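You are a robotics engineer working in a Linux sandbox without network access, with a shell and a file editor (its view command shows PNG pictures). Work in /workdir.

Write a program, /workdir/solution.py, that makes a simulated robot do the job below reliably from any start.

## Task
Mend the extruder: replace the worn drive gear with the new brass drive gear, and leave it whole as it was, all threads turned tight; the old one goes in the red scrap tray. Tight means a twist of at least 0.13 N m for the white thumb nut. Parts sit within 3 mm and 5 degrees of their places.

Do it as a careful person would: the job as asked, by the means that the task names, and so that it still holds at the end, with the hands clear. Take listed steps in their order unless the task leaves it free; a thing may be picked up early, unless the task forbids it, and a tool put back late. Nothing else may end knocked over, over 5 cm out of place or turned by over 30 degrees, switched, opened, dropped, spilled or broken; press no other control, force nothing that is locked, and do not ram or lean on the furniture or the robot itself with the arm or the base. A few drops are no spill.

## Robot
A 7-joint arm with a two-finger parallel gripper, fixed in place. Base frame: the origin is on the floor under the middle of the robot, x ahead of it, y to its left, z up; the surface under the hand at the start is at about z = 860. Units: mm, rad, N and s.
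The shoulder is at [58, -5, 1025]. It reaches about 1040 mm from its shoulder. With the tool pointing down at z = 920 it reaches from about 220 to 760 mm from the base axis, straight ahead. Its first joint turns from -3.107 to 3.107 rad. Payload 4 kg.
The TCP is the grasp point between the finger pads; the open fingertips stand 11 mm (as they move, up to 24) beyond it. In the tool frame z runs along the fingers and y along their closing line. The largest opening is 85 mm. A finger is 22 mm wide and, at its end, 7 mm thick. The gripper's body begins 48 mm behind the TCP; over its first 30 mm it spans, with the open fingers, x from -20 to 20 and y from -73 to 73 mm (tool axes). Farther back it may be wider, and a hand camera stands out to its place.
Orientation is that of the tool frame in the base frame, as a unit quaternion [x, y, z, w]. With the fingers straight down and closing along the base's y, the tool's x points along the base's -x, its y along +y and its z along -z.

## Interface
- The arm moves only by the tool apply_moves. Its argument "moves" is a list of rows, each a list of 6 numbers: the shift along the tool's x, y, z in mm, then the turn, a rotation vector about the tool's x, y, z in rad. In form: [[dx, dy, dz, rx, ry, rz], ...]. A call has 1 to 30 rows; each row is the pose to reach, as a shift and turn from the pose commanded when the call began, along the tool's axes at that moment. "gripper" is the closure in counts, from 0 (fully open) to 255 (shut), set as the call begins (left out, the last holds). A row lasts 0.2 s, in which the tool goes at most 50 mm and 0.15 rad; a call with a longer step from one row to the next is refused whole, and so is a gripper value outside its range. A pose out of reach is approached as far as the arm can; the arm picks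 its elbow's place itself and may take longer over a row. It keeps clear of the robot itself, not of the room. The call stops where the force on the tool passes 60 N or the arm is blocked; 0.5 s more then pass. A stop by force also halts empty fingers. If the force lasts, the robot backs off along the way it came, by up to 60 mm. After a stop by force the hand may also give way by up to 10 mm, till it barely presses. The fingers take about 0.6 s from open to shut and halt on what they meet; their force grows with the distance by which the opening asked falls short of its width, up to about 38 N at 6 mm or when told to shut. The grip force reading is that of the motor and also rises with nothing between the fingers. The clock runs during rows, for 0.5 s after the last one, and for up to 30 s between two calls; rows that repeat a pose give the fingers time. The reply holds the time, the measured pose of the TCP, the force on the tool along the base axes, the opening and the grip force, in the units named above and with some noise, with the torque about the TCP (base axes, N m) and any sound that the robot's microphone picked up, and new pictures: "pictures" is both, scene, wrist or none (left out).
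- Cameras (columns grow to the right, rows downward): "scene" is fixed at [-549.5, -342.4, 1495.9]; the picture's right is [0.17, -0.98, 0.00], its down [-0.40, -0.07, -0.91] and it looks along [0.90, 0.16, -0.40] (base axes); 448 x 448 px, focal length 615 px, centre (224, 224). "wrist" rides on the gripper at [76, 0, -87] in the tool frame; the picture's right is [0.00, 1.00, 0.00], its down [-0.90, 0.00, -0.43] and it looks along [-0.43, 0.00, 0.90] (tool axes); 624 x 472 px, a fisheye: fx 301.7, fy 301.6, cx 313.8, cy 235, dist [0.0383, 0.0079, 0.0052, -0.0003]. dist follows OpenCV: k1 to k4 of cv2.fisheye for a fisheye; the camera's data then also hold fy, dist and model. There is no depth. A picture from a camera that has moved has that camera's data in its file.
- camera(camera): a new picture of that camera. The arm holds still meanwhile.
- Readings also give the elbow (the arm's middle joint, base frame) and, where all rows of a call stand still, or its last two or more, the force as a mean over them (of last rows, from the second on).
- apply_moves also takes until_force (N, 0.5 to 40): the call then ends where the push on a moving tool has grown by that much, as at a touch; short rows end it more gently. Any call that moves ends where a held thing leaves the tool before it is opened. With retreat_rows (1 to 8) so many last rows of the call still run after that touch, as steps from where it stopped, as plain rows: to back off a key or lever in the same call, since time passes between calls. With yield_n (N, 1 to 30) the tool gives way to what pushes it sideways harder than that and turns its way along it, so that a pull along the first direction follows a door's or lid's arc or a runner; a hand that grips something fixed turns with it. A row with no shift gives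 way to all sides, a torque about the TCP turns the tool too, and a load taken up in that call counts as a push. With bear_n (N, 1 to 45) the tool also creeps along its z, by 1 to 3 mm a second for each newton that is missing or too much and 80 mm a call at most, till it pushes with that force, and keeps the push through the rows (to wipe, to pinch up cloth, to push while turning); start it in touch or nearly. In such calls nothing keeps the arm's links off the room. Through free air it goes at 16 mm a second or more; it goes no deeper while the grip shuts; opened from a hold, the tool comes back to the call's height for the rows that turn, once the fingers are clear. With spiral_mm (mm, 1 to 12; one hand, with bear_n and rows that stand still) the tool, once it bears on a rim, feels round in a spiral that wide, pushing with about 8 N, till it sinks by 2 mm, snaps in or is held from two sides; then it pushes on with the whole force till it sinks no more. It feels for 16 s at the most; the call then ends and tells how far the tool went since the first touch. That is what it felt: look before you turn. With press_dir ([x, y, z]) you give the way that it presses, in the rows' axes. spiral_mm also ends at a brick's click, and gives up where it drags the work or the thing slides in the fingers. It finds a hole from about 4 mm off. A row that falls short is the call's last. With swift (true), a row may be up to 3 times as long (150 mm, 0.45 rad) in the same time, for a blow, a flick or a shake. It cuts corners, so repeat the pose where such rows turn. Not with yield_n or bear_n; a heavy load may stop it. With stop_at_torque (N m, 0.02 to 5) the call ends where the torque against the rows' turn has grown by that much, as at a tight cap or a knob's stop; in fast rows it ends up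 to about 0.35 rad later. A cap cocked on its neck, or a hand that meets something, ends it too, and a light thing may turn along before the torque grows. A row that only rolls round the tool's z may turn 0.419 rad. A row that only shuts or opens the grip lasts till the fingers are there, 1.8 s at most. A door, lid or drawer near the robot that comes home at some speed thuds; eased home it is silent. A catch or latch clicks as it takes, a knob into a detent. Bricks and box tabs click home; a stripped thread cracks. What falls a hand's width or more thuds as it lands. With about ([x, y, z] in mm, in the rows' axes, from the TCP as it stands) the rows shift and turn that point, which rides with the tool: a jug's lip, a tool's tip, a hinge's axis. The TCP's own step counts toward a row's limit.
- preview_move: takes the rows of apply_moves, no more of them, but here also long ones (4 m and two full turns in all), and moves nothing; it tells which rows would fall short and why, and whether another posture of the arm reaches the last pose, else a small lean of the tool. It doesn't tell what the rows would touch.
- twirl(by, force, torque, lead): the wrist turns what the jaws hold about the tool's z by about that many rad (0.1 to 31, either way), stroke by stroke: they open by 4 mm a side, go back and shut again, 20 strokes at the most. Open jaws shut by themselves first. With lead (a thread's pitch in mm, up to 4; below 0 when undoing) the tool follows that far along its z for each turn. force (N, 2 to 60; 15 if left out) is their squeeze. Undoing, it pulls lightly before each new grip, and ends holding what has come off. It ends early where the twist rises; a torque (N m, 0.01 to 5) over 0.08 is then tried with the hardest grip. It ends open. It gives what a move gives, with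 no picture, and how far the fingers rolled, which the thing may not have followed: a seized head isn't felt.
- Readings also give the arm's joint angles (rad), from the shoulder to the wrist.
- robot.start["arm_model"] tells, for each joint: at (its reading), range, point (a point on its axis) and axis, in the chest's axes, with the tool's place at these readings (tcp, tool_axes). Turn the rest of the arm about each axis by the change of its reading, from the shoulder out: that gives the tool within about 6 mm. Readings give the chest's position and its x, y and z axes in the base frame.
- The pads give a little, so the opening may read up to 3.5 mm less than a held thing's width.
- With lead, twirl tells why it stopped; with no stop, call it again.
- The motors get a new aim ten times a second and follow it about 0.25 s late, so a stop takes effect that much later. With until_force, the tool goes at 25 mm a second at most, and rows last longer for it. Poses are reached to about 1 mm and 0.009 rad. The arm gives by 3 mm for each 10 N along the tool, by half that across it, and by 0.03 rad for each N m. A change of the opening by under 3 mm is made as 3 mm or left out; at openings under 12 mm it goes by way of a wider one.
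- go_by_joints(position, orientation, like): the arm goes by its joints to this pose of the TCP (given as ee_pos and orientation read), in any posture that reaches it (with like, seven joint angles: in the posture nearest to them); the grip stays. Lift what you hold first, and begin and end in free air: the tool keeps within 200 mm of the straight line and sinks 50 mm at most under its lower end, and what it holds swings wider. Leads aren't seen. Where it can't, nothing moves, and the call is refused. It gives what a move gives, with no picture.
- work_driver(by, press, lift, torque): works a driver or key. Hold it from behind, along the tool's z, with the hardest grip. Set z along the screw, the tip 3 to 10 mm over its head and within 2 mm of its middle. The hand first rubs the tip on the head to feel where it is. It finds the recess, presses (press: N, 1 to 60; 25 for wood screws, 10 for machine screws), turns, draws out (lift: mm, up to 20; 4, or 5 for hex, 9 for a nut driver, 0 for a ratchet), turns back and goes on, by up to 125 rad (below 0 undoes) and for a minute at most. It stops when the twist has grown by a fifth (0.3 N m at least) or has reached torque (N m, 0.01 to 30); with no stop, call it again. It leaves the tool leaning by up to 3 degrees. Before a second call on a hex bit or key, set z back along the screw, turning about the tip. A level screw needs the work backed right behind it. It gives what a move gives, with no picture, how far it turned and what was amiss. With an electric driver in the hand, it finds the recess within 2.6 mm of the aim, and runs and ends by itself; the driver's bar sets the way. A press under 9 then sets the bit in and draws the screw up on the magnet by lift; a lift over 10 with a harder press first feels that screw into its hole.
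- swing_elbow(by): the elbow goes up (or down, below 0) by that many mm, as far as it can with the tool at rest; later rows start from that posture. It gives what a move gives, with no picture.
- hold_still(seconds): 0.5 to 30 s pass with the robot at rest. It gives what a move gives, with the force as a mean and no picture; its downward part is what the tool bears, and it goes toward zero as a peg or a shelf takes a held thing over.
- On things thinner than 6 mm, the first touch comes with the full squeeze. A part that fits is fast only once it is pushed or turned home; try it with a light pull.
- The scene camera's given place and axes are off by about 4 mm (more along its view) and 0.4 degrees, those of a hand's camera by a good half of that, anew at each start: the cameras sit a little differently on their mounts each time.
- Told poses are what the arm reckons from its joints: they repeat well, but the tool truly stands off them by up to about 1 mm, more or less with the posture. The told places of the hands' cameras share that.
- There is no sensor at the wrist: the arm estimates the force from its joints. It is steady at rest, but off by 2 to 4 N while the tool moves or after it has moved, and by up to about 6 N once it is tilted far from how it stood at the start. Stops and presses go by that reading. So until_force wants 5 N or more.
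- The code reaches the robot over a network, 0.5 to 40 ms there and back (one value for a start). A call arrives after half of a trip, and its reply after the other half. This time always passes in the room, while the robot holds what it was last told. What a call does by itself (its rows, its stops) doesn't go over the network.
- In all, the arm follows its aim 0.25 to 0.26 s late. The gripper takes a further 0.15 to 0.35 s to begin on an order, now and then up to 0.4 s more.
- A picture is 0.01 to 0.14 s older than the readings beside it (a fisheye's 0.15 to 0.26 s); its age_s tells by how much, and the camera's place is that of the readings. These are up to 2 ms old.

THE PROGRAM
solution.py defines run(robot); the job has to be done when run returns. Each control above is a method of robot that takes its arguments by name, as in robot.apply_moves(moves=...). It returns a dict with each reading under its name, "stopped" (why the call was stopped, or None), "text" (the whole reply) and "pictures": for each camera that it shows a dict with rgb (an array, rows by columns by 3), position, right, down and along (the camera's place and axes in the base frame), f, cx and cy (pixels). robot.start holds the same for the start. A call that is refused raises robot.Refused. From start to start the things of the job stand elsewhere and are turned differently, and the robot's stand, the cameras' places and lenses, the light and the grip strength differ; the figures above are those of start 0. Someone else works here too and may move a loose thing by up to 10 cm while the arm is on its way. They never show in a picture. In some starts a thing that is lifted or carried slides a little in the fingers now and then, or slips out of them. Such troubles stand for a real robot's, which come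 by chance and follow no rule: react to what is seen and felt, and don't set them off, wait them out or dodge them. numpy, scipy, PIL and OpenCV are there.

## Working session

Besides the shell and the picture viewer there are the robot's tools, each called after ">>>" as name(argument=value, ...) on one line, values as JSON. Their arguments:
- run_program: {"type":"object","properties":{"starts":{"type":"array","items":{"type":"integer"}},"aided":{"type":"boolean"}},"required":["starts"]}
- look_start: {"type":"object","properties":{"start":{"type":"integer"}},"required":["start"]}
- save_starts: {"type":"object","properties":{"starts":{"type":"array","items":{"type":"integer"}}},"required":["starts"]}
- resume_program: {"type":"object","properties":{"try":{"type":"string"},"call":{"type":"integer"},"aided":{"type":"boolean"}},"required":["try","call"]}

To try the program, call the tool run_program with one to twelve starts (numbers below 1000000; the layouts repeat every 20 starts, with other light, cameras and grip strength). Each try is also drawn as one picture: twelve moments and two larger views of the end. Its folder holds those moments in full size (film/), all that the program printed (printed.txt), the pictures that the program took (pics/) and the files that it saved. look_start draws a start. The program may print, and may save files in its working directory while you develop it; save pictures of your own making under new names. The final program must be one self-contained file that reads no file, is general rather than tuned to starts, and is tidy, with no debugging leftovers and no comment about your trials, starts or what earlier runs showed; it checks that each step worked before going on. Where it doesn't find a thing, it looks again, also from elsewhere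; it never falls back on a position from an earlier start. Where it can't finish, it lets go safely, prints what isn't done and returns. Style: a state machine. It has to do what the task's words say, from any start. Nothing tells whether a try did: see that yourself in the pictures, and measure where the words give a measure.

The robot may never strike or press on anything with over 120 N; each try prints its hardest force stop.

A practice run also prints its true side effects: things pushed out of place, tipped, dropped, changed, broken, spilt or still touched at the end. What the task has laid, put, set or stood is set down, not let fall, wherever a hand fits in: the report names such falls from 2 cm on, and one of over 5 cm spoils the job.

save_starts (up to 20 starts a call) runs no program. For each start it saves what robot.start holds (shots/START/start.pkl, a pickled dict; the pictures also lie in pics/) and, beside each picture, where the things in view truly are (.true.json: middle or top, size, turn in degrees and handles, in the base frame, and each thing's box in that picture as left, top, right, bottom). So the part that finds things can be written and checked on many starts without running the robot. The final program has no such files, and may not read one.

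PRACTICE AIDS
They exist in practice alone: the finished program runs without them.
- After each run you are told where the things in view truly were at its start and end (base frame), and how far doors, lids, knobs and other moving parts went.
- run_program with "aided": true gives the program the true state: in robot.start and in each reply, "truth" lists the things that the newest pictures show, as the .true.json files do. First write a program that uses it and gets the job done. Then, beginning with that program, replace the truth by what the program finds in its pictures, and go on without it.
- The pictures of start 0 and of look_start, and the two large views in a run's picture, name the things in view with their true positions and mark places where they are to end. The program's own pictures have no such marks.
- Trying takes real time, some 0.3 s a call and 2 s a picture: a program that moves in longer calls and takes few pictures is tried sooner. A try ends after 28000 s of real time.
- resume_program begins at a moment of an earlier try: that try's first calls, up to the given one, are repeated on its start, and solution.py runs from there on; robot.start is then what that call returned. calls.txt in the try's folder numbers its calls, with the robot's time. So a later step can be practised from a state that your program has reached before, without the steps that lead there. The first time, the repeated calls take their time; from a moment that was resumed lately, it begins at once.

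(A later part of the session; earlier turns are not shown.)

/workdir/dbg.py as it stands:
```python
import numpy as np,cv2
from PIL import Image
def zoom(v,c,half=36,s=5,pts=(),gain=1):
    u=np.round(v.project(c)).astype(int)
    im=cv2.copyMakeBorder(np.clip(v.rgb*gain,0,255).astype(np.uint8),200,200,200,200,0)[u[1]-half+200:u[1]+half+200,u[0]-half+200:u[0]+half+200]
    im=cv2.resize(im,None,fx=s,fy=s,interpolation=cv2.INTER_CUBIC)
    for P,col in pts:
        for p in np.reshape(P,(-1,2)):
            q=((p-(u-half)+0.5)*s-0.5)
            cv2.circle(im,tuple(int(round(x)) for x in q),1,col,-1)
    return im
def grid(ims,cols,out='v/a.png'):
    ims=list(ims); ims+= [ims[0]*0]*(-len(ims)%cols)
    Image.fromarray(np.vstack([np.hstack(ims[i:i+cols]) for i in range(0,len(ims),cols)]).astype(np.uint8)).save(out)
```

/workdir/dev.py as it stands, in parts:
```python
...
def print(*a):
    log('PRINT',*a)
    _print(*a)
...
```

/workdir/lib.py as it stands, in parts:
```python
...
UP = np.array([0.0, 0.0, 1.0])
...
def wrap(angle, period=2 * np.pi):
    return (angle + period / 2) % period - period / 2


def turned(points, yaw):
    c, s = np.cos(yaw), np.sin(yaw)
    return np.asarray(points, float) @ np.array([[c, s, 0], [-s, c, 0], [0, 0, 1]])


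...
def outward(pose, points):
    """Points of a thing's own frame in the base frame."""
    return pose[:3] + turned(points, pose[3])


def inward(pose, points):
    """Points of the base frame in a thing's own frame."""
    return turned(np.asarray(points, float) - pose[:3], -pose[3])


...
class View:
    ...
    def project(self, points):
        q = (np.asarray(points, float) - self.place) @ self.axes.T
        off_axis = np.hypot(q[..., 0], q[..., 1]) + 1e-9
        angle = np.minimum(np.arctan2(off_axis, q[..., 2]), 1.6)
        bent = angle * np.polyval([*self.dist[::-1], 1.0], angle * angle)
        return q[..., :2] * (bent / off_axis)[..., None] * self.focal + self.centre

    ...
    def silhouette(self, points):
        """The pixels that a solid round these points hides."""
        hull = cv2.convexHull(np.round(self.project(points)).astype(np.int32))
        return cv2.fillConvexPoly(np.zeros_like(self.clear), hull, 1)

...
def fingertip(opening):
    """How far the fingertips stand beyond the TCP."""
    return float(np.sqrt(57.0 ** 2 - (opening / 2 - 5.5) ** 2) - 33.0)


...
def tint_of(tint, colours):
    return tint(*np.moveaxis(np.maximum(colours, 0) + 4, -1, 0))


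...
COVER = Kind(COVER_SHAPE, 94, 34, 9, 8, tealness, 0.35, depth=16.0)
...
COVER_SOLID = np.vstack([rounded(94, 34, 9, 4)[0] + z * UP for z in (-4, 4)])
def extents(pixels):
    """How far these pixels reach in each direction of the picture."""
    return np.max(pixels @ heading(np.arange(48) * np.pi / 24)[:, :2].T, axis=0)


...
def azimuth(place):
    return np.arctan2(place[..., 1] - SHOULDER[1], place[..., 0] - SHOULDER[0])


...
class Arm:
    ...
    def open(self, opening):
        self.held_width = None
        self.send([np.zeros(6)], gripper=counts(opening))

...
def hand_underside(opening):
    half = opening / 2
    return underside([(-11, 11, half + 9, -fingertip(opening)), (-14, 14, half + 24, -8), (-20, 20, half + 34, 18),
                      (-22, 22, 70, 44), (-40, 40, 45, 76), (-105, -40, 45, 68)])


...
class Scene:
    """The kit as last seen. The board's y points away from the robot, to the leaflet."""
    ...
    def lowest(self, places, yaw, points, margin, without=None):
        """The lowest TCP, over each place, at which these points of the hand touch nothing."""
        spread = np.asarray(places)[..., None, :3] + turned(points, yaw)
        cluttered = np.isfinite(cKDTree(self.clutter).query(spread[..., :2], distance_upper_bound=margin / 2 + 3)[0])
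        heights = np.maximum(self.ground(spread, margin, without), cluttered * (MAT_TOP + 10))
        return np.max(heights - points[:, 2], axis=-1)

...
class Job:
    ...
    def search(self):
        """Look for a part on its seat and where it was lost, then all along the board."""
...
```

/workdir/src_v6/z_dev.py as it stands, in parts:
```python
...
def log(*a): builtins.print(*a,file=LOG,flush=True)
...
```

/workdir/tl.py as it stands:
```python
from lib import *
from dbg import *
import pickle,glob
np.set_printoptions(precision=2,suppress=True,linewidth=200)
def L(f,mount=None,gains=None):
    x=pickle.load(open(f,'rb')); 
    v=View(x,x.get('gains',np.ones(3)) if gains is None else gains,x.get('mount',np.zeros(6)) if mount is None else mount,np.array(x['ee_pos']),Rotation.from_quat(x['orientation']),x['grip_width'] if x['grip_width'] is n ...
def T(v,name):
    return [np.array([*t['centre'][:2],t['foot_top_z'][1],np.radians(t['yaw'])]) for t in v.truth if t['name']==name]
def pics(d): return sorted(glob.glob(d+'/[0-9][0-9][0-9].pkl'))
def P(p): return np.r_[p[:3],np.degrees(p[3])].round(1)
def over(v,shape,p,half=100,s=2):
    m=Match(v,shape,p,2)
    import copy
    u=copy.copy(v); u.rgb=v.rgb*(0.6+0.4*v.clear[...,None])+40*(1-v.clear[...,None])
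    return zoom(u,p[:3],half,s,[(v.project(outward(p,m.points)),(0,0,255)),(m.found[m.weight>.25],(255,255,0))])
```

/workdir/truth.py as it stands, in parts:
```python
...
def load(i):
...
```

>>> resume_program(try="runs/031_start10", call=101, aided=true)

```text
start 10: the program ran to its end; ended at 844 s after 156 calls; force stops 0; side effects: none; picture: runs/032_start10/film.png
truly, at the start (base frame, mm): extruder body middle [375.0, -219.0, 914.0], turned -125.0 degrees; brass drive gear middle [242.0, -302.0, 877.0], turned -135.0 degrees; idler bearing middle [374.0, -233.0, 931.0], turned -125.0 degrees; extruder cover middle [382.0, -223.0, 945.0], turned -125.0 degrees; white thumb nut middle [402.0, -194.0, 955.0], turned -125.0 degrees; white thumb nut middle [361.0, -253.0, 955.0], turned -125.0 degrees; worn drive gear middle [387.0, -215.0, 931.0], turned -125.0 degrees; red scrap tray top [192.0, -393.0, 873.0], turned -135.0 degrees; scrap tray middle [192.0, -393.0, 881.0], turned -135.0 degrees; extruder kit board middle [345.0, -242.0, 868.0], turned -135.0 degrees; amplifier board middle [347.0, -544.0, 865.0], turned -135.0 degrees; relay board middle [287.0, -604.0, 865.0], turned -135.0 degrees; terminal block middle [212.0, -658.0, 867.0], turned 25.0 degrees; extruder leaflet middle [514.0, -372.0, 980.0], turned -135.0 degrees
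truly, at the end (base frame, mm): extruder body middle [376.0, -219.0, 914.0], turned -126.0 degrees; brass drive gear middle [242.0, -301.0, 877.0], turned -135.0 degrees; idler bearing middle [375.0, -233.0, 931.0], turned -126.0 degrees; white thumb nut middle [425.0, -147.0, 875.0], turned -136.0 degrees; white thumb nut middle [472.0, -186.0, 875.0], turned -152.0 degrees; worn drive gear middle [388.0, -215.0, 931.0], turned -126.0 degrees; red scrap tray top [192.0, -393.0, 873.0], turned -135.0 degrees; extruder kit board middle [345.0, -242.0, 868.0], turned -135.0 degrees; extruder leaflet middle [514.0, -372.0, 980.0], turned -135.0 degrees; scrap tray middle [192.0, -393.0, 881.0], turned -135.0 degrees; amplifier board middle [347.0, -544.0, 865.0], turned -135.0 degrees; motor test stand flywheel middle [713.0, -203.0, 920.0], turned to -0.0 degrees (shut 0.0, open 360.0); potentiometer middle [647.0, 11.0, 873.0], turned -11.0 degrees; motor test stand middle [721.0, -212.0, 897.0], turned -135.0 degrees
truly, parts that move: motor test stand flywheel turns from 0 (shut) to 360 (open) degrees: -0 at the start, -0 to -0 on the way, -0 at the end; cell tester test button slides from 0 (shut) to 2 (open) mm: -0 at the start, -0 to -0 on the way, -0 at the end
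SEARCH, cover: it isn't to be seen
SEARCH, cover: it isn't to be seen
SEARCH, cover: it isn't to be seen
CUT
```

```bash
cd /workdir; ls -l --time-style=full-iso runs/032_start10 | sed -n '1,8p;$p'; ls -l --time-style=full-iso runs/032_start10/log.txt runs/032_start10/state* | head; grep -v bfit runs/032_start10/log.txt | head -60 | sed -e 's/ q37[ 0-9.-]*//' -e 's/Tz [0-9.-]* //' | cut -c1-170; uptime; nproc
```

```text
total 40860
-rw-r--r-- 1 agent agent  886796 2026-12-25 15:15:53.454636224 +0000 006.pkl
-rw-r--r-- 1 agent agent  886796 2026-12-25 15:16:00.367584348 +0000 009.pkl
-rw-r--r-- 1 agent agent  886734 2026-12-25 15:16:08.268658469 +0000 012.pkl
-rw-r--r-- 1 agent agent  886397 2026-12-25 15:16:15.057974465 +0000 015.pkl
-rw-r--r-- 1 agent agent  886188 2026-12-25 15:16:22.506567953 +0000 018.pkl
-rw-r--r-- 1 agent agent  886397 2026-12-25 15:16:30.776633768 +0000 021.pkl
-rw-r--r-- 1 agent agent  886527 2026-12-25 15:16:38.154117955 +0000 024.pkl
-rw-r--r-- 1 agent agent    6522 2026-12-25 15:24:23.184188780 +0000 state_126.pkl
-rw-r--r-- 1 agent agent 24235 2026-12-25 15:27:23.379481950 +0000 runs/032_start10/log.txt
-rw-r--r-- 1 agent agent  6462 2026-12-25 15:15:44.115452456 +0000 runs/032_start10/state_000.pkl
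-rw-r--r-- 1 agent agent  6339 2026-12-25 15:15:47.872397511 +0000 runs/032_start10/state_003.pkl
-rw-r--r-- 1 agent agent  6400 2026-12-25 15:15:54.531927154 +0000 runs/032_start10/state_006.pkl
-rw-r--r-- 1 agent agent  6461 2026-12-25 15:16:01.588459291 +0000 runs/032_start10/state_009.pkl
-rw-r--r-- 1 agent agent  6463 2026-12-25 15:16:38.383365959 +0000 runs/032_start10/state_024.pkl
-rw-r--r-- 1 agent agent  6462 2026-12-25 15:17:13.106044525 +0000 runs/032_start10/state_032.pkl
-rw-r--r-- 1 agent agent  6339 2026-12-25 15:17:17.666929157 +0000 runs/032_start10/state_035.pkl
-rw-r--r-- 1 agent agent  6400 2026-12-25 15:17:27.575456820 +0000 runs/032_start10/state_038.pkl
-rw-r--r-- 1 agent agent  6461 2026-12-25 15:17:37.209846025 +0000 runs/032_start10/state_041.pkl
INJECT (10, 101, 531.8)
STATE RECOVER cover t 531.8 call 0 grasp [  0.1   0.  -16.   -0.3] pose None body [ 381.5 -223.2  923.   234.2]
#1 mv {gripper:114,n:1,end:[0.0,0.0,0.0,0.0,0.0,0.0]} | t 533.1 p [310.9, -227.5, 997.6] ypr [-137.7    0.2    0.2] F [1.65, 0.9, 2.56] w 46.8 0.1
#2 mv {n:1,end:[0.01,0.01,-4.4,0.0,0.0,0.0]} | t 533.9 p [310.8, -227.5, 1002.1] ypr [-137.7    0.2    0.2] F [1.6, 0.4, 1.9] w 46.8 0.1
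#3 mv {n:1,end:[0.0,0.0,0.0,0.0,-0.0,-0.0]} | t 534.6 p [311.4, -227.3, 1002.0] ypr [-137.7   -0.1   -0. ] F [1.1, 0.9, 2.1] w 46.8 0.1
STATE CHOOSE cover t 534.6 call 3 grasp [  0.1   0.  -16.   -0.3] pose None body [ 381.5 -223.2  923.   234.2]
STATE SEARCH first thumb nut t 534.6 call 3 grasp [  0.1   0.  -16.   -0.3] pose None body [ 381.5 -223.2  923.   234.2]
#4 mv {gripper:45,n:4,end:[113.19,17.68,-0.22,-0.0,0.0,-0.04]} | t 536.4 p [406.7, -164.5, 1002.6] ypr [-135.3   -0.1   -0. ] F [-1.2, 0.6, 1.4] w 70.8 0.1
#5 hold  | t 537.5 p [406.7, -164.7, 1002.7] ypr [-135.3   -0.1   -0. ] F [-1.11, 0.47, 1.39] w 70.8 0.0
#6 picture
STATE CHOOSE first thumb nut t 537.5 call 6 grasp [  0.1   0.  -16.   -0.3] pose [ 424.6 -146.9  882.  -180. ] body [ 381.5 -223.2  923.   234.2]
STATE SEARCH second thumb nut t 537.5 call 6 grasp [  0.1   0.  -16.   -0.3] pose None body [ 381.5 -223.2  923.   234.2]
#7 mv {gripper:45,n:2,end:[6.16,61.38,0.64,-0.0,0.0,0.0]} | t 539.5 p [454.4, -204.9, 1001.7] ypr [-135.3   -0.1   -0.1] F [1.0, 0.5, 1.8] w 70.8 0.2
#8 hold  | t 540.6 p [453.9, -204.5, 1001.9] ypr [-135.3   -0.1   -0. ] F [0.62, -0.13, 1.94] w 70.8 0.2
#9 picture
STATE CHOOSE second thumb nut t 540.6 call 9 grasp [  0.1   0.  -16.   -0.3] pose [ 471.5 -186.4  882.  -180. ] body [ 381.5 -223.2  923.   234.2]
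STATE SEARCH cover t 540.6 call 9 grasp [  0.1   0.  -16.   -0.3] pose None body [ 381.5 -223.2  923.   234.2]
#10 mv {gripper:45,n:5,end:[-142.94,-84.12,0.23,-0.0,0.0,0.0]} | t 543.5 p [293.6, -243.7, 1001.2] ypr [-135.8    0.3    0.2] F [1.5, 0.0, 2.6] w 70.8 0.1
#11 hold  | t 544.5 p [293.7, -243.7, 1001.2] ypr [-135.7    0.2    0.2] F [1.49, 0.09, 2.64] w 70.8 0.1
#12 picture
#13 mv {n:7,end:[39.9,-42.52,-30.83,0.0,-0.0,-0.9]} | t 546.9 p [291.6, -185.5, 1033.0] ypr [-83.8   0.    0. ] F [1.8, -1.3, 0.7] w 70.8 0.1
#14 hold  | t 548.0 p [291.7, -185.9, 1032.9] ypr [-84.2   0.    0. ] F [1.79, -1.29, 0.62] w 70.8 0.1
#15 picture
#16 mv {n:12,end:[18.94,-19.26,0.9,0.0,0.0,1.5]} | t 551.0 p [271.0, -169.0, 1031.5] ypr [-169.8    0.    -0.1] F [1.9, 0.2, 1.7] w 70.8 0.2
#17 hold  | t 552.0 p [271.0, -169.0, 1031.5] ypr [-169.6    0.    -0.1] F [1.9, 0.17, 1.68] w 70.8 0.0
#18 picture
#19 mv {n:13,end:[20.31,-19.93,-0.46,-0.0,0.0,1.61]} | t 555.2 p [286.6, -145.6, 1032.5] ypr [98.4 -0.1 -0.1] F [-0.2, 1.8, 0.4] w 70.8 0.0
#20 hold  | t 556.2 p [286.8, -146.1, 1032.7] ypr [98.4 -0.1 -0.1] F [-0.76, 2.84, 0.97] w 70.8 0.1
#21 picture
#22 mv {n:12,end:[18.28,-20.56,0.71,-0.0,0.0,1.5]} | t 559.2 p [310.2, -160.6, 1031.3] ypr [12.3  0.2  0. ] F [-0.8, 1.5, 2.2] w 70.8 0.2
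#23 hold  | t 560.3 p [310.2, -161.0, 1031.5] ypr [12.5  0.2  0. ] F [-0.66, 1.48, 1.7] w 70.8 0.0
#24 picture
   SLANT [ 290.3 -165.5  903.    67.4] -> (array([ 280.39, -164.17,  867.88]), array([ 72.75,   7.63, -23.  ]))
   T extruder cover [281.0, -164.0, 870.0] -108.0 161 [853.0, 886.0]
STATE DRAG_OUT cover t 560.3 call 24 grasp [  0.1   0.  -16.   -0.3] pose None body [ 381.5 -223.2  923.   234.2]
   DRAG [ 284.  -177.3  900.3    5.8] [ 22.5  -38.97   0.  ] board [  -9.41 -100.54   -1.12] [11.35 43.54  0.  ]
#25 mv {gripper:255,n:1,end:[29.09,-10.26,-0.39,0.0,-0.0,0.12]} | t 562.3 p [283.9, -177.5, 1031.6] ypr [ 5.8 -0.1 -0. ] F [0.9, -0.9, 1.9] w 0.0 23.2
#26 mv {n:3,end:[0.05,0.18,96.3,-0.0,0.0,0.0]} | t 563.4 p [283.9, -176.8, 935.5] ypr [ 5.8 -0.   0.1] F [0.8, -0.8, 1.1] w 0.0 23.3
#27 mv {n:1,end:[-0.04,-0.32,0.12,0.0,0.0,0.0]} | t 564.2 p [283.9, -176.8, 935.8] ypr [ 5.8 -0.1 -0. ] F [1.1, -0.9, 1.1] w 0.0 22.4
#28 mv {n:1,end:[-0.04,-0.32,0.3,-0.0,0.0,0.0]} | t 564.9 p [283.9, -178.0, 934.8] ypr [ 5.8 -0.1 -0. ] F [0.7, -0.8, 0.8] w 0.0 22.6
#29 mv {n:1,end:[-0.12,0.4,-0.3,-0.0,0.0,0.0]} | t 565.6 p [284.6, -177.0, 935.6] ypr [ 5.8 -0.1 -0. ] F [-0.6, -0.4, 2.1] w 0.0 23.4
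#30 mv {until_force:6.0,n:23,end:[0.08,0.0,40.3,0.0,0.0,0.0]} | t 570.5 p [284.3, -177.6, 900.7] ypr [ 5.8 -0.1 -0. ] F [0.9, 1.1, 3.5] w 0.0 22.6stopped in row 22: the f
#31 mv {bear_n:8,n:25,end:[-18.41,-41.06,0.04,0.0,0.0,0.0]} | t 576.1 p [305.7, -214.7, 892.6] ypr [ 5.8 -0.   0.3] F [-1.0, 5.0, 8.3] w 0.0 21.8heard: thud
#32 mv {n:5,end:[-0.03,0.66,-109.4,0.0,0.0,0.0]} | t 577.6 p [307.0, -215.7, 1001.0] ypr [ 5.7 -0.2 -0.1] F [0.3, 1.3, 0.7] w 0.0 22.9
STATE RECOVER cover t 577.6 call 32 grasp [  0.1   0.  -16.   -0.3] pose None body [ 381.5 -223.2  923.   234.2]
#33 mv {gripper:114,n:1,end:[0.0,0.0,0.0,0.0,0.0,0.0]} | t 578.8 p [306.2, -215.5, 1000.3] ypr [ 5.8  0.1 -0.1] F [0.15, 0.38, 1.88] w 46.8 0.0
#34 mv {n:1,end:[0.0,-0.0,-1.7,0.0,0.0,0.0]} | t 579.5 p [307.3, -215.3, 1002.4] ypr [ 5.8  0.1 -0.1] F [-0.5, -0.5, 0.6] w 46.8 0.0
#35 mv {n:1,end:[0.0,0.0,0.0,-0.0,-0.0,0.0]} | t 580.2 p [306.8, -215.6, 1001.9] ypr [ 5.8  0.1 -0.1] F [-0.4, -0.7, 0.6] w 46.8 0.0
STATE CHOOSE cover t 580.2 call 35 grasp [  0.1   0.  -16.   -0.3] pose None body [ 381.5 -223.2  923.   234.2]
STATE SEARCH first thumb nut t 580.2 call 35 grasp [  0.1   0.  -16.   -0.3] pose None body [ 381.5 -223.2  923.   234.2]
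#36 mv {gripper:45,n:6,end:[-143.62,71.91,-50.54,-0.0,-0.0,-0.68]} | t 582.0 p [442.9, -128.9, 1053.0] ypr [44.6  0.  -0.1] F [0.8, -0.1, 0.6] w 70.8 0.1
#37 hold  | t 583.0 p [442.6, -129.6, 1052.4] ypr [44.6 -0.2 -0.2] F [-0.01, 0.39, 2.22] w 70.8 0.0
#38 picture
STATE CHOOSE first thumb nut t 583.0 call 38 grasp [  0.1   0.  -16.   -0.3] pose [ 424.6 -146.6  882.  -180. ] body [ 381.5 -223.2  923.   234.2]
STATE SEARCH second thumb nut t 583.0 call 38 grasp [  0.1   0.  -16.   -0.3] pose None body [ 381.5 -223.2  923.   234.2]
#39 mv {gripper:45,n:2,end:[-5.74,-60.71,0.62,-0.0,0.0,-0.0]} | t 585.5 p [489.1, -168.9, 1051.6] ypr [44.6 -0.2  0.5] F [0.5, 0.4, 3.5] w 70.8 0.1
#40 hold  | t 586.6 p [488.6, -168.9, 1052.0] ypr [44.7 -0.2  0.3] F [0.56, 0.8, 3.69] w 70.8 0.0
#41 picture
STATE CHOOSE second thumb nut t 586.6 call 41 grasp [  0.1   0.  -16.   -0.3] pose [ 471.6 -186.4  882.  -180. ] body [ 381.5 -223.2  923.   234.2]
STATE SEARCH cover t 586.6 call 41 grasp [  0.1   0.  -16.   -0.3] pose None body [ 381.5 -223.2  923.   234.2]
 15:28:37 up 19:26,  0 users,  load average: 0.42, 0.26, 0.25
2
```

```bash
cd /workdir; ls runs/032_start10/film; python3 - <<'EOF'
from tl import *
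ims=[L('runs/032_start10/%03d.pkl'%n).rgb for n in (12,18,24)]
grid(ims,3)
v=L('runs/032_start10/012.pkl'); print([t for t in v.truth if 'cover' in t['name'] or 'board' in t['name']])
EOF
```

```text
00_0s.png
01_16s.png
02_34s.png
03_53s.png
04_131s.png
05_278s.png
06_364s.png
07_527s.png
08_586s.png
09_654s.png
10_764s.png
11_844s.png
[{'name': 'extruder cover', 'centre': [281.0, -164.0, 870.0], 'size': [94.0, 34.0, 8.0], 'yaw': -108.0, 'tilt': 161, 'foot_top_z': [853.0, 886.0]}, {'name': 'extruder kit board', 'centre': [345.0, -242.0, 868.0], 'size': [560.0, 180.0, 17.0], 'yaw': -135.0, 'tilt': 0, 'foot_top_z': [860.0, 877.0]}, {'name': 'amplifier board', 'centre': [347.0, -544.0, 865.0], 'size': [66.0, 50.0, 11.0], 'yaw': -135.0, 'tilt': 0, 'foot_top_z': [860.0, 871.0]}]
```

View /workdir/runs/032_start10/film.png

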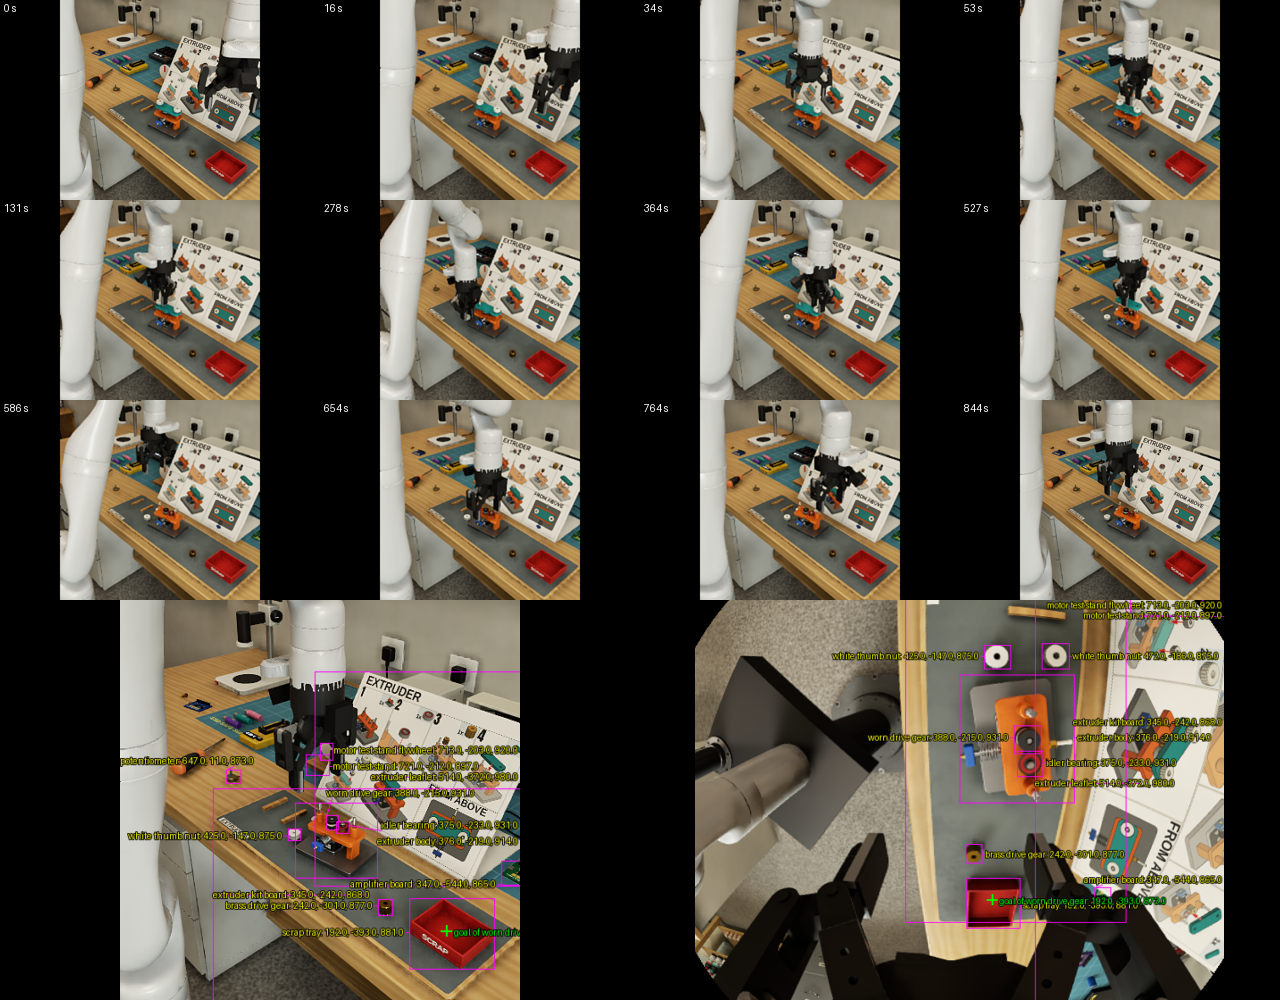

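```bash
cd /workdir; grep -A14 "STATE LAY_FLAT" runs/031_start14/log.txt | grep -v bfit | sed -e 's/ q37[ 0-9.-]*//' -e 's/Tz [0-9.-]* //' | cut -c1-200 | head -12;  grep -B3 "STATE LAY_FLAT" runs/031_start14/log.txt | cut -c1-200|head -4; grep -A13 "STATE LAY_FLAT" runs/031_start15/log.txt | head -14 | sed -e 's/ q37[ 0-9.-]*//' -e 's/Tz [0-9.-]* //' | cut -c1-170; grep -h SLANT runs/031_start17/log.txt; cat > t32.py <<'EOF'
from tl import *
def scene_of(s,n):
    d=pickle.load(open(f'runs/031_start{s}/state_{n:03d}.pkl','rb')); sc=Scene(); sc.__dict__.update(d['scene'])
    for p,x in zip(sc.parts,d['parts']): p.__dict__.update(x)
    for p,k in zip(sc.parts,d['kinds']): p.kind=p.kinds[k]
    sc.cover.pose=None
    return sc
cases=[(10,126,(280.4,-164.2,868.3),(72.7,7,-24)),(11,221,(542,-244,873),(34,0,0)),(12,164,(465.4,-28,873),(22,0,0)),(13,206,(584,-218.3,883),(100,0,-29.6)),
(15,164,(544,-265.8,872),(44,-2.5,-19)),(15,436,(655.8,-248,874.5),(45,0,-61)),(16,209,(640,-233.5,869.5),(39.4,2,23)),(17,125,(453,-59.3,865.4),(66.6,5.2,-23.4))]
for s,n,m,e in cases:
    sc=scene_of(s,n); middle=np.array(m,float); turn=Rotation.from_euler('ZYX',e,degrees=True)
    along, across, normal = turn.as_matrix().T
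    yaw = azimuth(middle) + np.pi + wrap(np.arctan2(along[1], along[0]) - azimuth(middle), np.pi)
    edges = turned([side * 17 * across + face * 4 * normal for side in (-1, 1) for face in (-1, 1)], -yaw)
    offsets = np.linspace(-44, 44, 9)
    print(s,n,'board',inward(sc.board,middle)[:2],'body',inward(sc.body,middle)[:2],'edge z',edges[:,2].round(0))
    for gap in (13,7):
      opening = np.ptp(edges[:, 1]) + gap
      places = middle + np.outer(offsets, along) + (edges[:, 2].min() + fingertip(opening)) * UP
      print('   ',gap,(sc.lowest(places, yaw, hand_underside(opening), 0, sc.cover)-places[:,2]).round(0))
EOF
python3 t32.py
```

```text
STATE LAY_FLAT cover t 1069.7 call 345 grasp [  0.2  -0.1 -11.6  -0.1] pose None body [ 595.1 -316.4  923.   234.7]
#346 mv {gripper:119,n:29,end:[21.03,0.95,0.59,-0.01,0.0,2.59]} | t 1076.3 p [522.1, -349.0, 1031.8] ypr [-136.9    0.1    0.1] F [0.7, 1.0, 0.5] w 46.1 0.1
#347 mv {n:3,end:[0.04,-0.15,98.81,0.0,-0.0,0.0]} | t 1077.6 p [522.1, -349.0, 932.5] ypr [-137.5   -0.    -0.3] F [0.1, -0.2, 1.5] w 46.1 0.1
#348 mv {until_force:6.0,n:16,end:[0.01,0.12,27.14,0.0,0.0,0.0]} | t 1081.3 p [521.8, -349.2, 905.2] ypr [-137.5    0.    -0.1] F [0.3, 0.3, 1.6] w 46.1 0.1
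#349 mv {gripper:255,n:1,end:[0.0,0.0,0.0,0.0,0.0,0.0]} | t 1082.6 p [521.7, -349.1, 905.1] ypr [-137.5   -0.    -0.3] F [0.3, 0.22, 1.72] w 33.9 31.3
#350 mv {until_force:8.0,n:14,end:[-0.01,-0.11,-25.0,0.0,0.0,0.0]} | t 1086.1 p [521.7, -348.4, 924.3] ypr [-137.5   -0.4   -0.2] F [1.2, -1.0, -1.9] w 33.9 30.5stopped in row 14: the force on the too
#351 mv {gripper:114,n:1,end:[0.0,0.0,0.0,0.0,0.0,0.0]} | t 1087.4 p [521.5, -348.4, 924.4] ypr [-137.5   -0.     0.1] F [0.19, -0.28, 0.5] w 46.7 0.0
PRINT LAY_FLAT, cover: it doesn't come off
STATE RECOVER cover t 1087.4 call 351 grasp [-0.5  0.3 -0.1  0. ] pose None body [ 595.1 -316.4  923.   234.7]
#352 mv {gripper:114,n:1,end:[0.0,0.0,0.0,0.0,0.0,0.0]} | t 1088.2 p [521.5, -348.4, 924.2] ypr [-137.5   -0.     0.1] F [-0.03, 0.09, 1.42] w 46.7 0.0
#353 mv {n:4,end:[-0.06,0.15,-77.8,0.0,0.0,0.0]} | t 1089.5 p [521.7, -348.6, 1002.9] ypr [-137.5   -0.     0.1] F [0.4, 0.0, -0.6] w 46.7 0.1
#354 mv {n:1,end:[0.0,0.0,0.0,0.0,0.0,0.0]} | t 1090.2 p [521.7, -348.8, 1002.4] ypr [-137.5   -0.     0.1] F [0.0, 0.0, -0.3] w 46.7 0.1
#345 picture
   SLANT [ 522.6 -349.7  903.    41.4] -> (array([ 522.29, -348.97,  882.13]), array([ 42.87, -14.71, -35.66]))
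   T {'name': 'extruder cover', 'centre': [524.0, -349.0, 883.0], 'size': [94.0, 34.0, 8.0], 'yaw': -137.0, 'tilt': 13, 'foot_top_z': [869.0, 897.0]}
STATE LAY_FLAT cover t 1069.7 call 345 grasp [  0.2  -0.1 -11.6  -0.1] pose None body [ 595.1 -316.4  923.   234.7]
STATE LAY_FLAT cover t 689.0 call 164 grasp [-0.2  0.  -9.7  0.2] pose None body [ 561.2 -145.8  923.   217.3]
#165 mv {gripper:112,n:28,end:[10.12,2.37,-0.06,-0.01,0.01,2.73]} | t 695.3 p [556.0, -253.4, 1031.9] ypr [-136.     0.1    0. ] F [1.4, -1.7, 0.3] w 47.7 0.0
#166 mv {n:4,end:[0.51,0.57,119.9,0.0,-0.0,0.0]} | t 696.6 p [557.1, -253.8, 911.8] ypr [-136.1    0.     0. ] F [2.0, -0.6, 0.2] w 47.7 0.1
#167 mv {until_force:6.0,n:11,end:[0.0,0.0,19.8,0.0,0.0,0.0]} | t 699.3 p [557.5, -253.2, 892.5] ypr [-136.1    0.1    0. ] F [2.9, -0.3, -0.6] w 47.7 0.0
#168 mv {gripper:255,n:1,end:[0.0,0.0,0.0,0.0,0.0,0.0]} | t 700.9 p [557.6, -253.2, 892.6] ypr [-136.1    0.1    0. ] F [2.19, -0.83, -0.26] w 34.4 27.9
#169 mv {until_force:8.0,n:14,end:[0.05,0.02,-25.0,0.0,0.0,0.0]} | t 704.2 p [557.4, -253.3, 917.6] ypr [-136.1    0.1    0.1] F [2.6, -1.9, -2.4] w 34.4 27.0
#170 mv {n:4,end:[0.1,0.23,-88.93,0.0,0.0,0.0]} | t 706.4 p [557.5, -253.1, 1006.5] ypr [-136.1    0.1    0.1] F [1.5, -2.9, -0.5] w 34.4 28.3
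#171 mv {n:3,end:[-55.88,-59.67,-0.24,0.0,-0.0,-0.0]} | t 707.5 p [475.4, -248.3, 1007.0] ypr [-136.1    0.    -0.1] F [1.3, -2.9, -3.1] w 34.4 27.9
#172 mv {n:2,end:[-0.05,0.13,68.47,-0.0,-0.0,0.0]} | t 708.4 p [475.9, -248.8, 938.0] ypr [-136.1   -0.1   -0. ] F [0.8, -1.6, -0.1] w 34.4 27.5
#173 mv {n:1,end:[-10.18,-10.86,-0.5,-0.0,0.0,0.0]} | t 709.1 p [461.5, -248.6, 939.1] ypr [-136.1   -0.1   -0. ] F [0.7, -1.3, -1.6] w 34.4 27.5
#174 mv {until_force:6.0,n:26,end:[0.09,0.03,46.1,0.0,0.0,0.0]} | t 713.8 p [460.9, -248.0, 907.8] ypr [-136.1   -0.1   -0. ] F [0.5, -3.0, -2.4] w 34.4 27.2stopped in ro
#175 mv {until_force:6.0,n:9,end:[0.03,0.01,14.8,0.0,0.0,0.0]} | t 715.3 p [461.2, -248.0, 906.6] ypr [-136.1   -0.1    0.1] F [-0.3, -1.9, -0.4] w 34.0 27.2stopped in ro
#176 mv {gripper:157,n:1,end:[0.0,0.0,0.0,0.0,0.0,0.0]} | t 716.5 p [461.2, -248.0, 906.4] ypr [-136.1   -0.1   -0. ] F [-0.42, -2.08, -0.85] w 32.8 0.0
#177 mv {until_force:15.0,n:8,end:[0.02,0.01,13.4,0.0,0.0,0.0]} | t 718.6 p [461.6, -248.5, 895.2] ypr [-136.    -0.1    0.3] F [2.5, -2.1, 3.2] w 34.0 4.8
   SLANT [466.4 -65.9 903.   62.2] -> (array([453.01, -59.34, 865.36]), array([ 66.64,   5.22, -23.43]))
10 126 board [  -9.4  -100.52] body [  11.3  -116.51] edge z [  3.  10. -10.  -3.]
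    13 [ 6. 41. 16. 44. 19. 20. 14. 15. 17.]
    7 [ 6. 14. 16. 17. 18. 20. 14. 15. 17.]
11 221 board [-27.43  35.12] body [59.45 66.19] edge z [-4.  4. -4.  4.]
    13 [ 0.  0.  0. 12. 41. 41. 41. 41. 73.]
    7 [ 0.  0.  0. 12. 40. 40. 40. 40. 73.]
12 164 board [-79.02 -71.62] body [-52.78 -60.76] edge z [-4.  4. -4.  4.]
    13 [73. 73. 60. 41. 41. 41. 54. 13. 13.]
    7 [73. 73. 59. 40. 40. 40. 27. 13. 13.]
13 206 board [-19.27  -5.46] body [ 72.13 -31.87] edge z [  5.  12. -12.  -5.]
    13 [13. 39. 78. 78. 78. 78. 39. 58. 58.]
    7 [12. 51. 77. 77. 77. 52. 38. 31. 57.]
15 164 board [-3.44 54.53] body [86.43 84.98] edge z [ 2.  9. -9. -2.]
    13 [ 8. 21. 20. 20. 19. 19.  5. 20. 19.]
    7 [ 8. 21. 20. 20. 19. 19.  5.  5.  4.]
15 436 board [-96.29 119.3 ] body [-13.9  138.63] edge z [ 13.  17. -17. -13.]
    13 [132. 132. 131. 131. 131. 130. 130. 129. 129.]
    7 [132. 131. 131. 130. 130. 129. 129. 129. 128.]
16 209 board [-85.46  98.61] body [-54.63  77.18] edge z [-10.  -3.   3.  10.]
    13 [ 72.  76.  80.  84.  88.  91.  95.  99. 103.]
    7 [ 71.  75.  79.  83.  87.  91.  94.  98. 102.]
17 125 board [ -51.27 -117.31] body [ -41.8  -128.13] edge z [  3.  10. -10.  -3.]
    13 [44. 19. 12. 13. 14. 15.  7.  8.  9.]
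    7 [43. 18. 12. 13. 14. 15.  7.  8.  9.]
```

```bash
cd /workdir; cat > t33.py <<'EOF'
from tl import *
import re
sets=[]
for d in sorted(glob.glob('runs/031_start*')):
    last=[]; seen=set()
    for l in open(d+'/log.txt'):
        m=re.match(r'#(\d+) picture',l)
        if m: last.append(int(m.group(1)))
        if 'SLANT' in l:
            g=np.array([float(x) for x in re.search(r'SLANT \[([^]]*)\]',l).group(1).split()]); g[3]=np.radians(g[3])
            vs=[L(d+'/%03d.pkl'%n) for n in last[-4:]]
            t=[t for v in vs for t in v.truth if 'cover' in t['name']]
            key=tuple(np.round(np.array(t[0]['centre'])/4)) if t else None
            if key not in seen: seen.add(key); sets.append((d,vs,g,t[0] if t else None))
def slant(views,guess,thr,free,it,roll_prior=0):
    outlines = []
    for view in views:
        teal = (tint_of(tealness, view.rgb) > thr) & (view.rgb[..., 2] < 1.2 * view.rgb[..., 1]) & (view.clear > 0)
        labels = ndimage.label(ndimage.binary_opening(teal, iterations=it))[0]
        patch = np.isin(labels, labels[view.silhouette(outward(guess, COVER.hull)) > 0]) & (labels > 0)
        if patch.any(): outlines.append((view, extents(np.argwhere(patch)[:, ::-1])))
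    if len(outlines)<2: return None
    def misfit(x):
        points = x[:3] + Rotation.from_euler("ZYX", x[3:6]).apply(COVER_SOLID)
        return np.r_[np.concatenate([extents(view.project(points)) - outline -free*x[6] for view, outline in outlines]),x[6]*.1]
    best = min((least_squares(misfit, [*guess, pitch, roll,0], loss=LOSS, x_scale=[1, 1, 1, 0.03, 0.03, 0.06,1]) for pitch, roll in product((-0.6, 0.6), (-1, 0, 1))), key=lambda result: result.cost)
    return np.r_[best.x[:3],np.degrees(wrap(best.x[3:6],np.pi)),best.x[6],np.median(np.abs(best.fun))].round(1)
ims=[]
for d,vs,g,t in sets:
    print(d,t and (t['centre'],t['yaw'],t['tilt'],t['foot_top_z']))
    for LOSS,thr,free,it in (('soft_l1',.5,0,2),('soft_l1',.5,1,2),('cauchy',.5,1,2),('cauchy',.25,1,2)): print('    ',LOSS,thr,free,it,slant(vs,g,thr,free,it))
    if t and d[-2:] in('14','15') and len(ims)<16:
        for v in vs:
            ims.append(zoom(v,np.array(t['centre'],float),100,2))
        for v in vs:
            u=copy(v); u.rgb=np.dstack([tint_of(tealness,v.rgb)*255*v.clear]*3); ims.append(zoom(u,np.array(t['centre'],float),100,2))
grid(ims,4)
EOF
python3 t33.py
```

```text
runs/031_start10 ([281.0, -164.0, 870.0], -108.0, 161, [853.0, 886.0])
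     soft_l1 0.5 0 2 [ 280.5 -164.2  868.3   72.7    7.   -24.3    0.     0.7]
     soft_l1 0.5 1 2 [ 280.6 -164.3  869.2   72.5    6.3  -17.4    0.7    0.6]
     cauchy 0.5 1 2 [ 280.7 -164.4  870.4   72.6    8.   -20.3    0.5    0.4]
     cauchy 0.25 1 2 [ 280.7 -164.4  870.1   72.8    7.9  -21.2    0.2    0.4]
runs/031_start13 ([584.0, -218.0, 881.0], -80.0, 31, [869.0, 894.0])
     soft_l1 0.5 0 2 [ 584.1 -218.3  883.   -80.    -0.2  -29.6    0.     0.3]
     soft_l1 0.5 1 2 [ 584.1 -218.3  882.8  -80.    -0.3  -30.1   -0.1    0.3]
     cauchy 0.5 1 2 [ 584.1 -218.3  882.8  -80.    -0.2  -30.1   -0.1    0.3]
     cauchy 0.25 1 2 [ 583.9 -218.3  882.9  -80.     0.3  -30.8   -0.5    0.3]
runs/031_start14 ([524.0, -349.0, 883.0], -137.0, 13, [869.0, 897.0])
     soft_l1 0.5 0 2 [ 522.3 -349.   882.1   42.9  -14.7  -35.7    0.     1.8]
     soft_l1 0.5 1 2 [ 522.4 -348.7  884.    43.   -11.7  -29.6    1.     1.8]
     cauchy 0.5 1 2 [ 523.  -348.9  883.6   43.5  -13.4   -3.4    0.3    0.8]
     cauchy 0.25 1 2 [ 522.9 -349.   883.5   43.6  -13.3   -4.6   -0.1    0.7]
runs/031_start15 ([543.0, -265.0, 873.0], -137.0, 0, [869.0, 877.0])
     soft_l1 0.5 0 2 [ 544.  -265.8  872.1   43.9   -2.5  -19.3    0.     0.5]
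     soft_l1 0.5 1 2 [ 543.8 -265.9  870.7   43.9   -3.4  -22.2   -0.6    0.4]
     cauchy 0.5 1 2 [ 543.8 -265.9  871.1   43.8   -2.8  -21.1   -0.6    0.4]
     cauchy 0.25 1 2 [ 543.7 -266.   870.9   43.6   -1.8   -3.8   -0.9    0.4]
runs/031_start15 ([655.0, -248.0, 876.0], -135.0, 57, [860.0, 893.0])
     soft_l1 0.5 0 2 [ 655.8 -248.   874.7   45.     0.3  -61.     0.     0.2]
     soft_l1 0.5 1 2 [ 655.8 -247.9  876.    45.     0.4  -58.2    0.7    0.2]
     cauchy 0.5 1 2 [ 655.8 -247.9  876.    45.     0.5  -58.2    0.7    0.2]
     cauchy 0.25 1 2 [ 655.8 -248.   876.3   45.1    0.6  -57.8    0.5    0.2]
runs/031_start16 ([641.0, -233.0, 870.0], -140.0, 163, [860.0, 881.0])
     soft_l1 0.5 0 2 [ 640.1 -233.5  869.6   39.4    2.1   23.1    0.     0.3]
     soft_l1 0.5 1 2 [ 640.  -233.4  870.4   39.4    2.    20.2    0.3    0.3]
     cauchy 0.5 1 2 [ 640.  -233.4  870.4   39.4    2.    20.1    0.4    0.3]
     cauchy 0.25 1 2 [ 639.9 -233.5  870.    39.3    1.9   21.     0.     0.3]
runs/031_start17 ([453.0, -60.0, 867.0], -114.0, 13, [856.0, 878.0])
     soft_l1 0.5 0 2 [453.  -59.3 865.4  66.6   5.2 -23.4   0.    0.5]
     soft_l1 0.5 1 2 [453.4 -59.6 867.1  66.5   4.6 -14.5   0.9   0.3]
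     cauchy 0.5 1 2 [453.3 -59.6 867.   66.4   4.5 -15.3   0.8   0.2]
     cauchy 0.25 1 2 [453.2 -59.6 867.4  66.4   4.9 -15.9   0.6   0.3]
```

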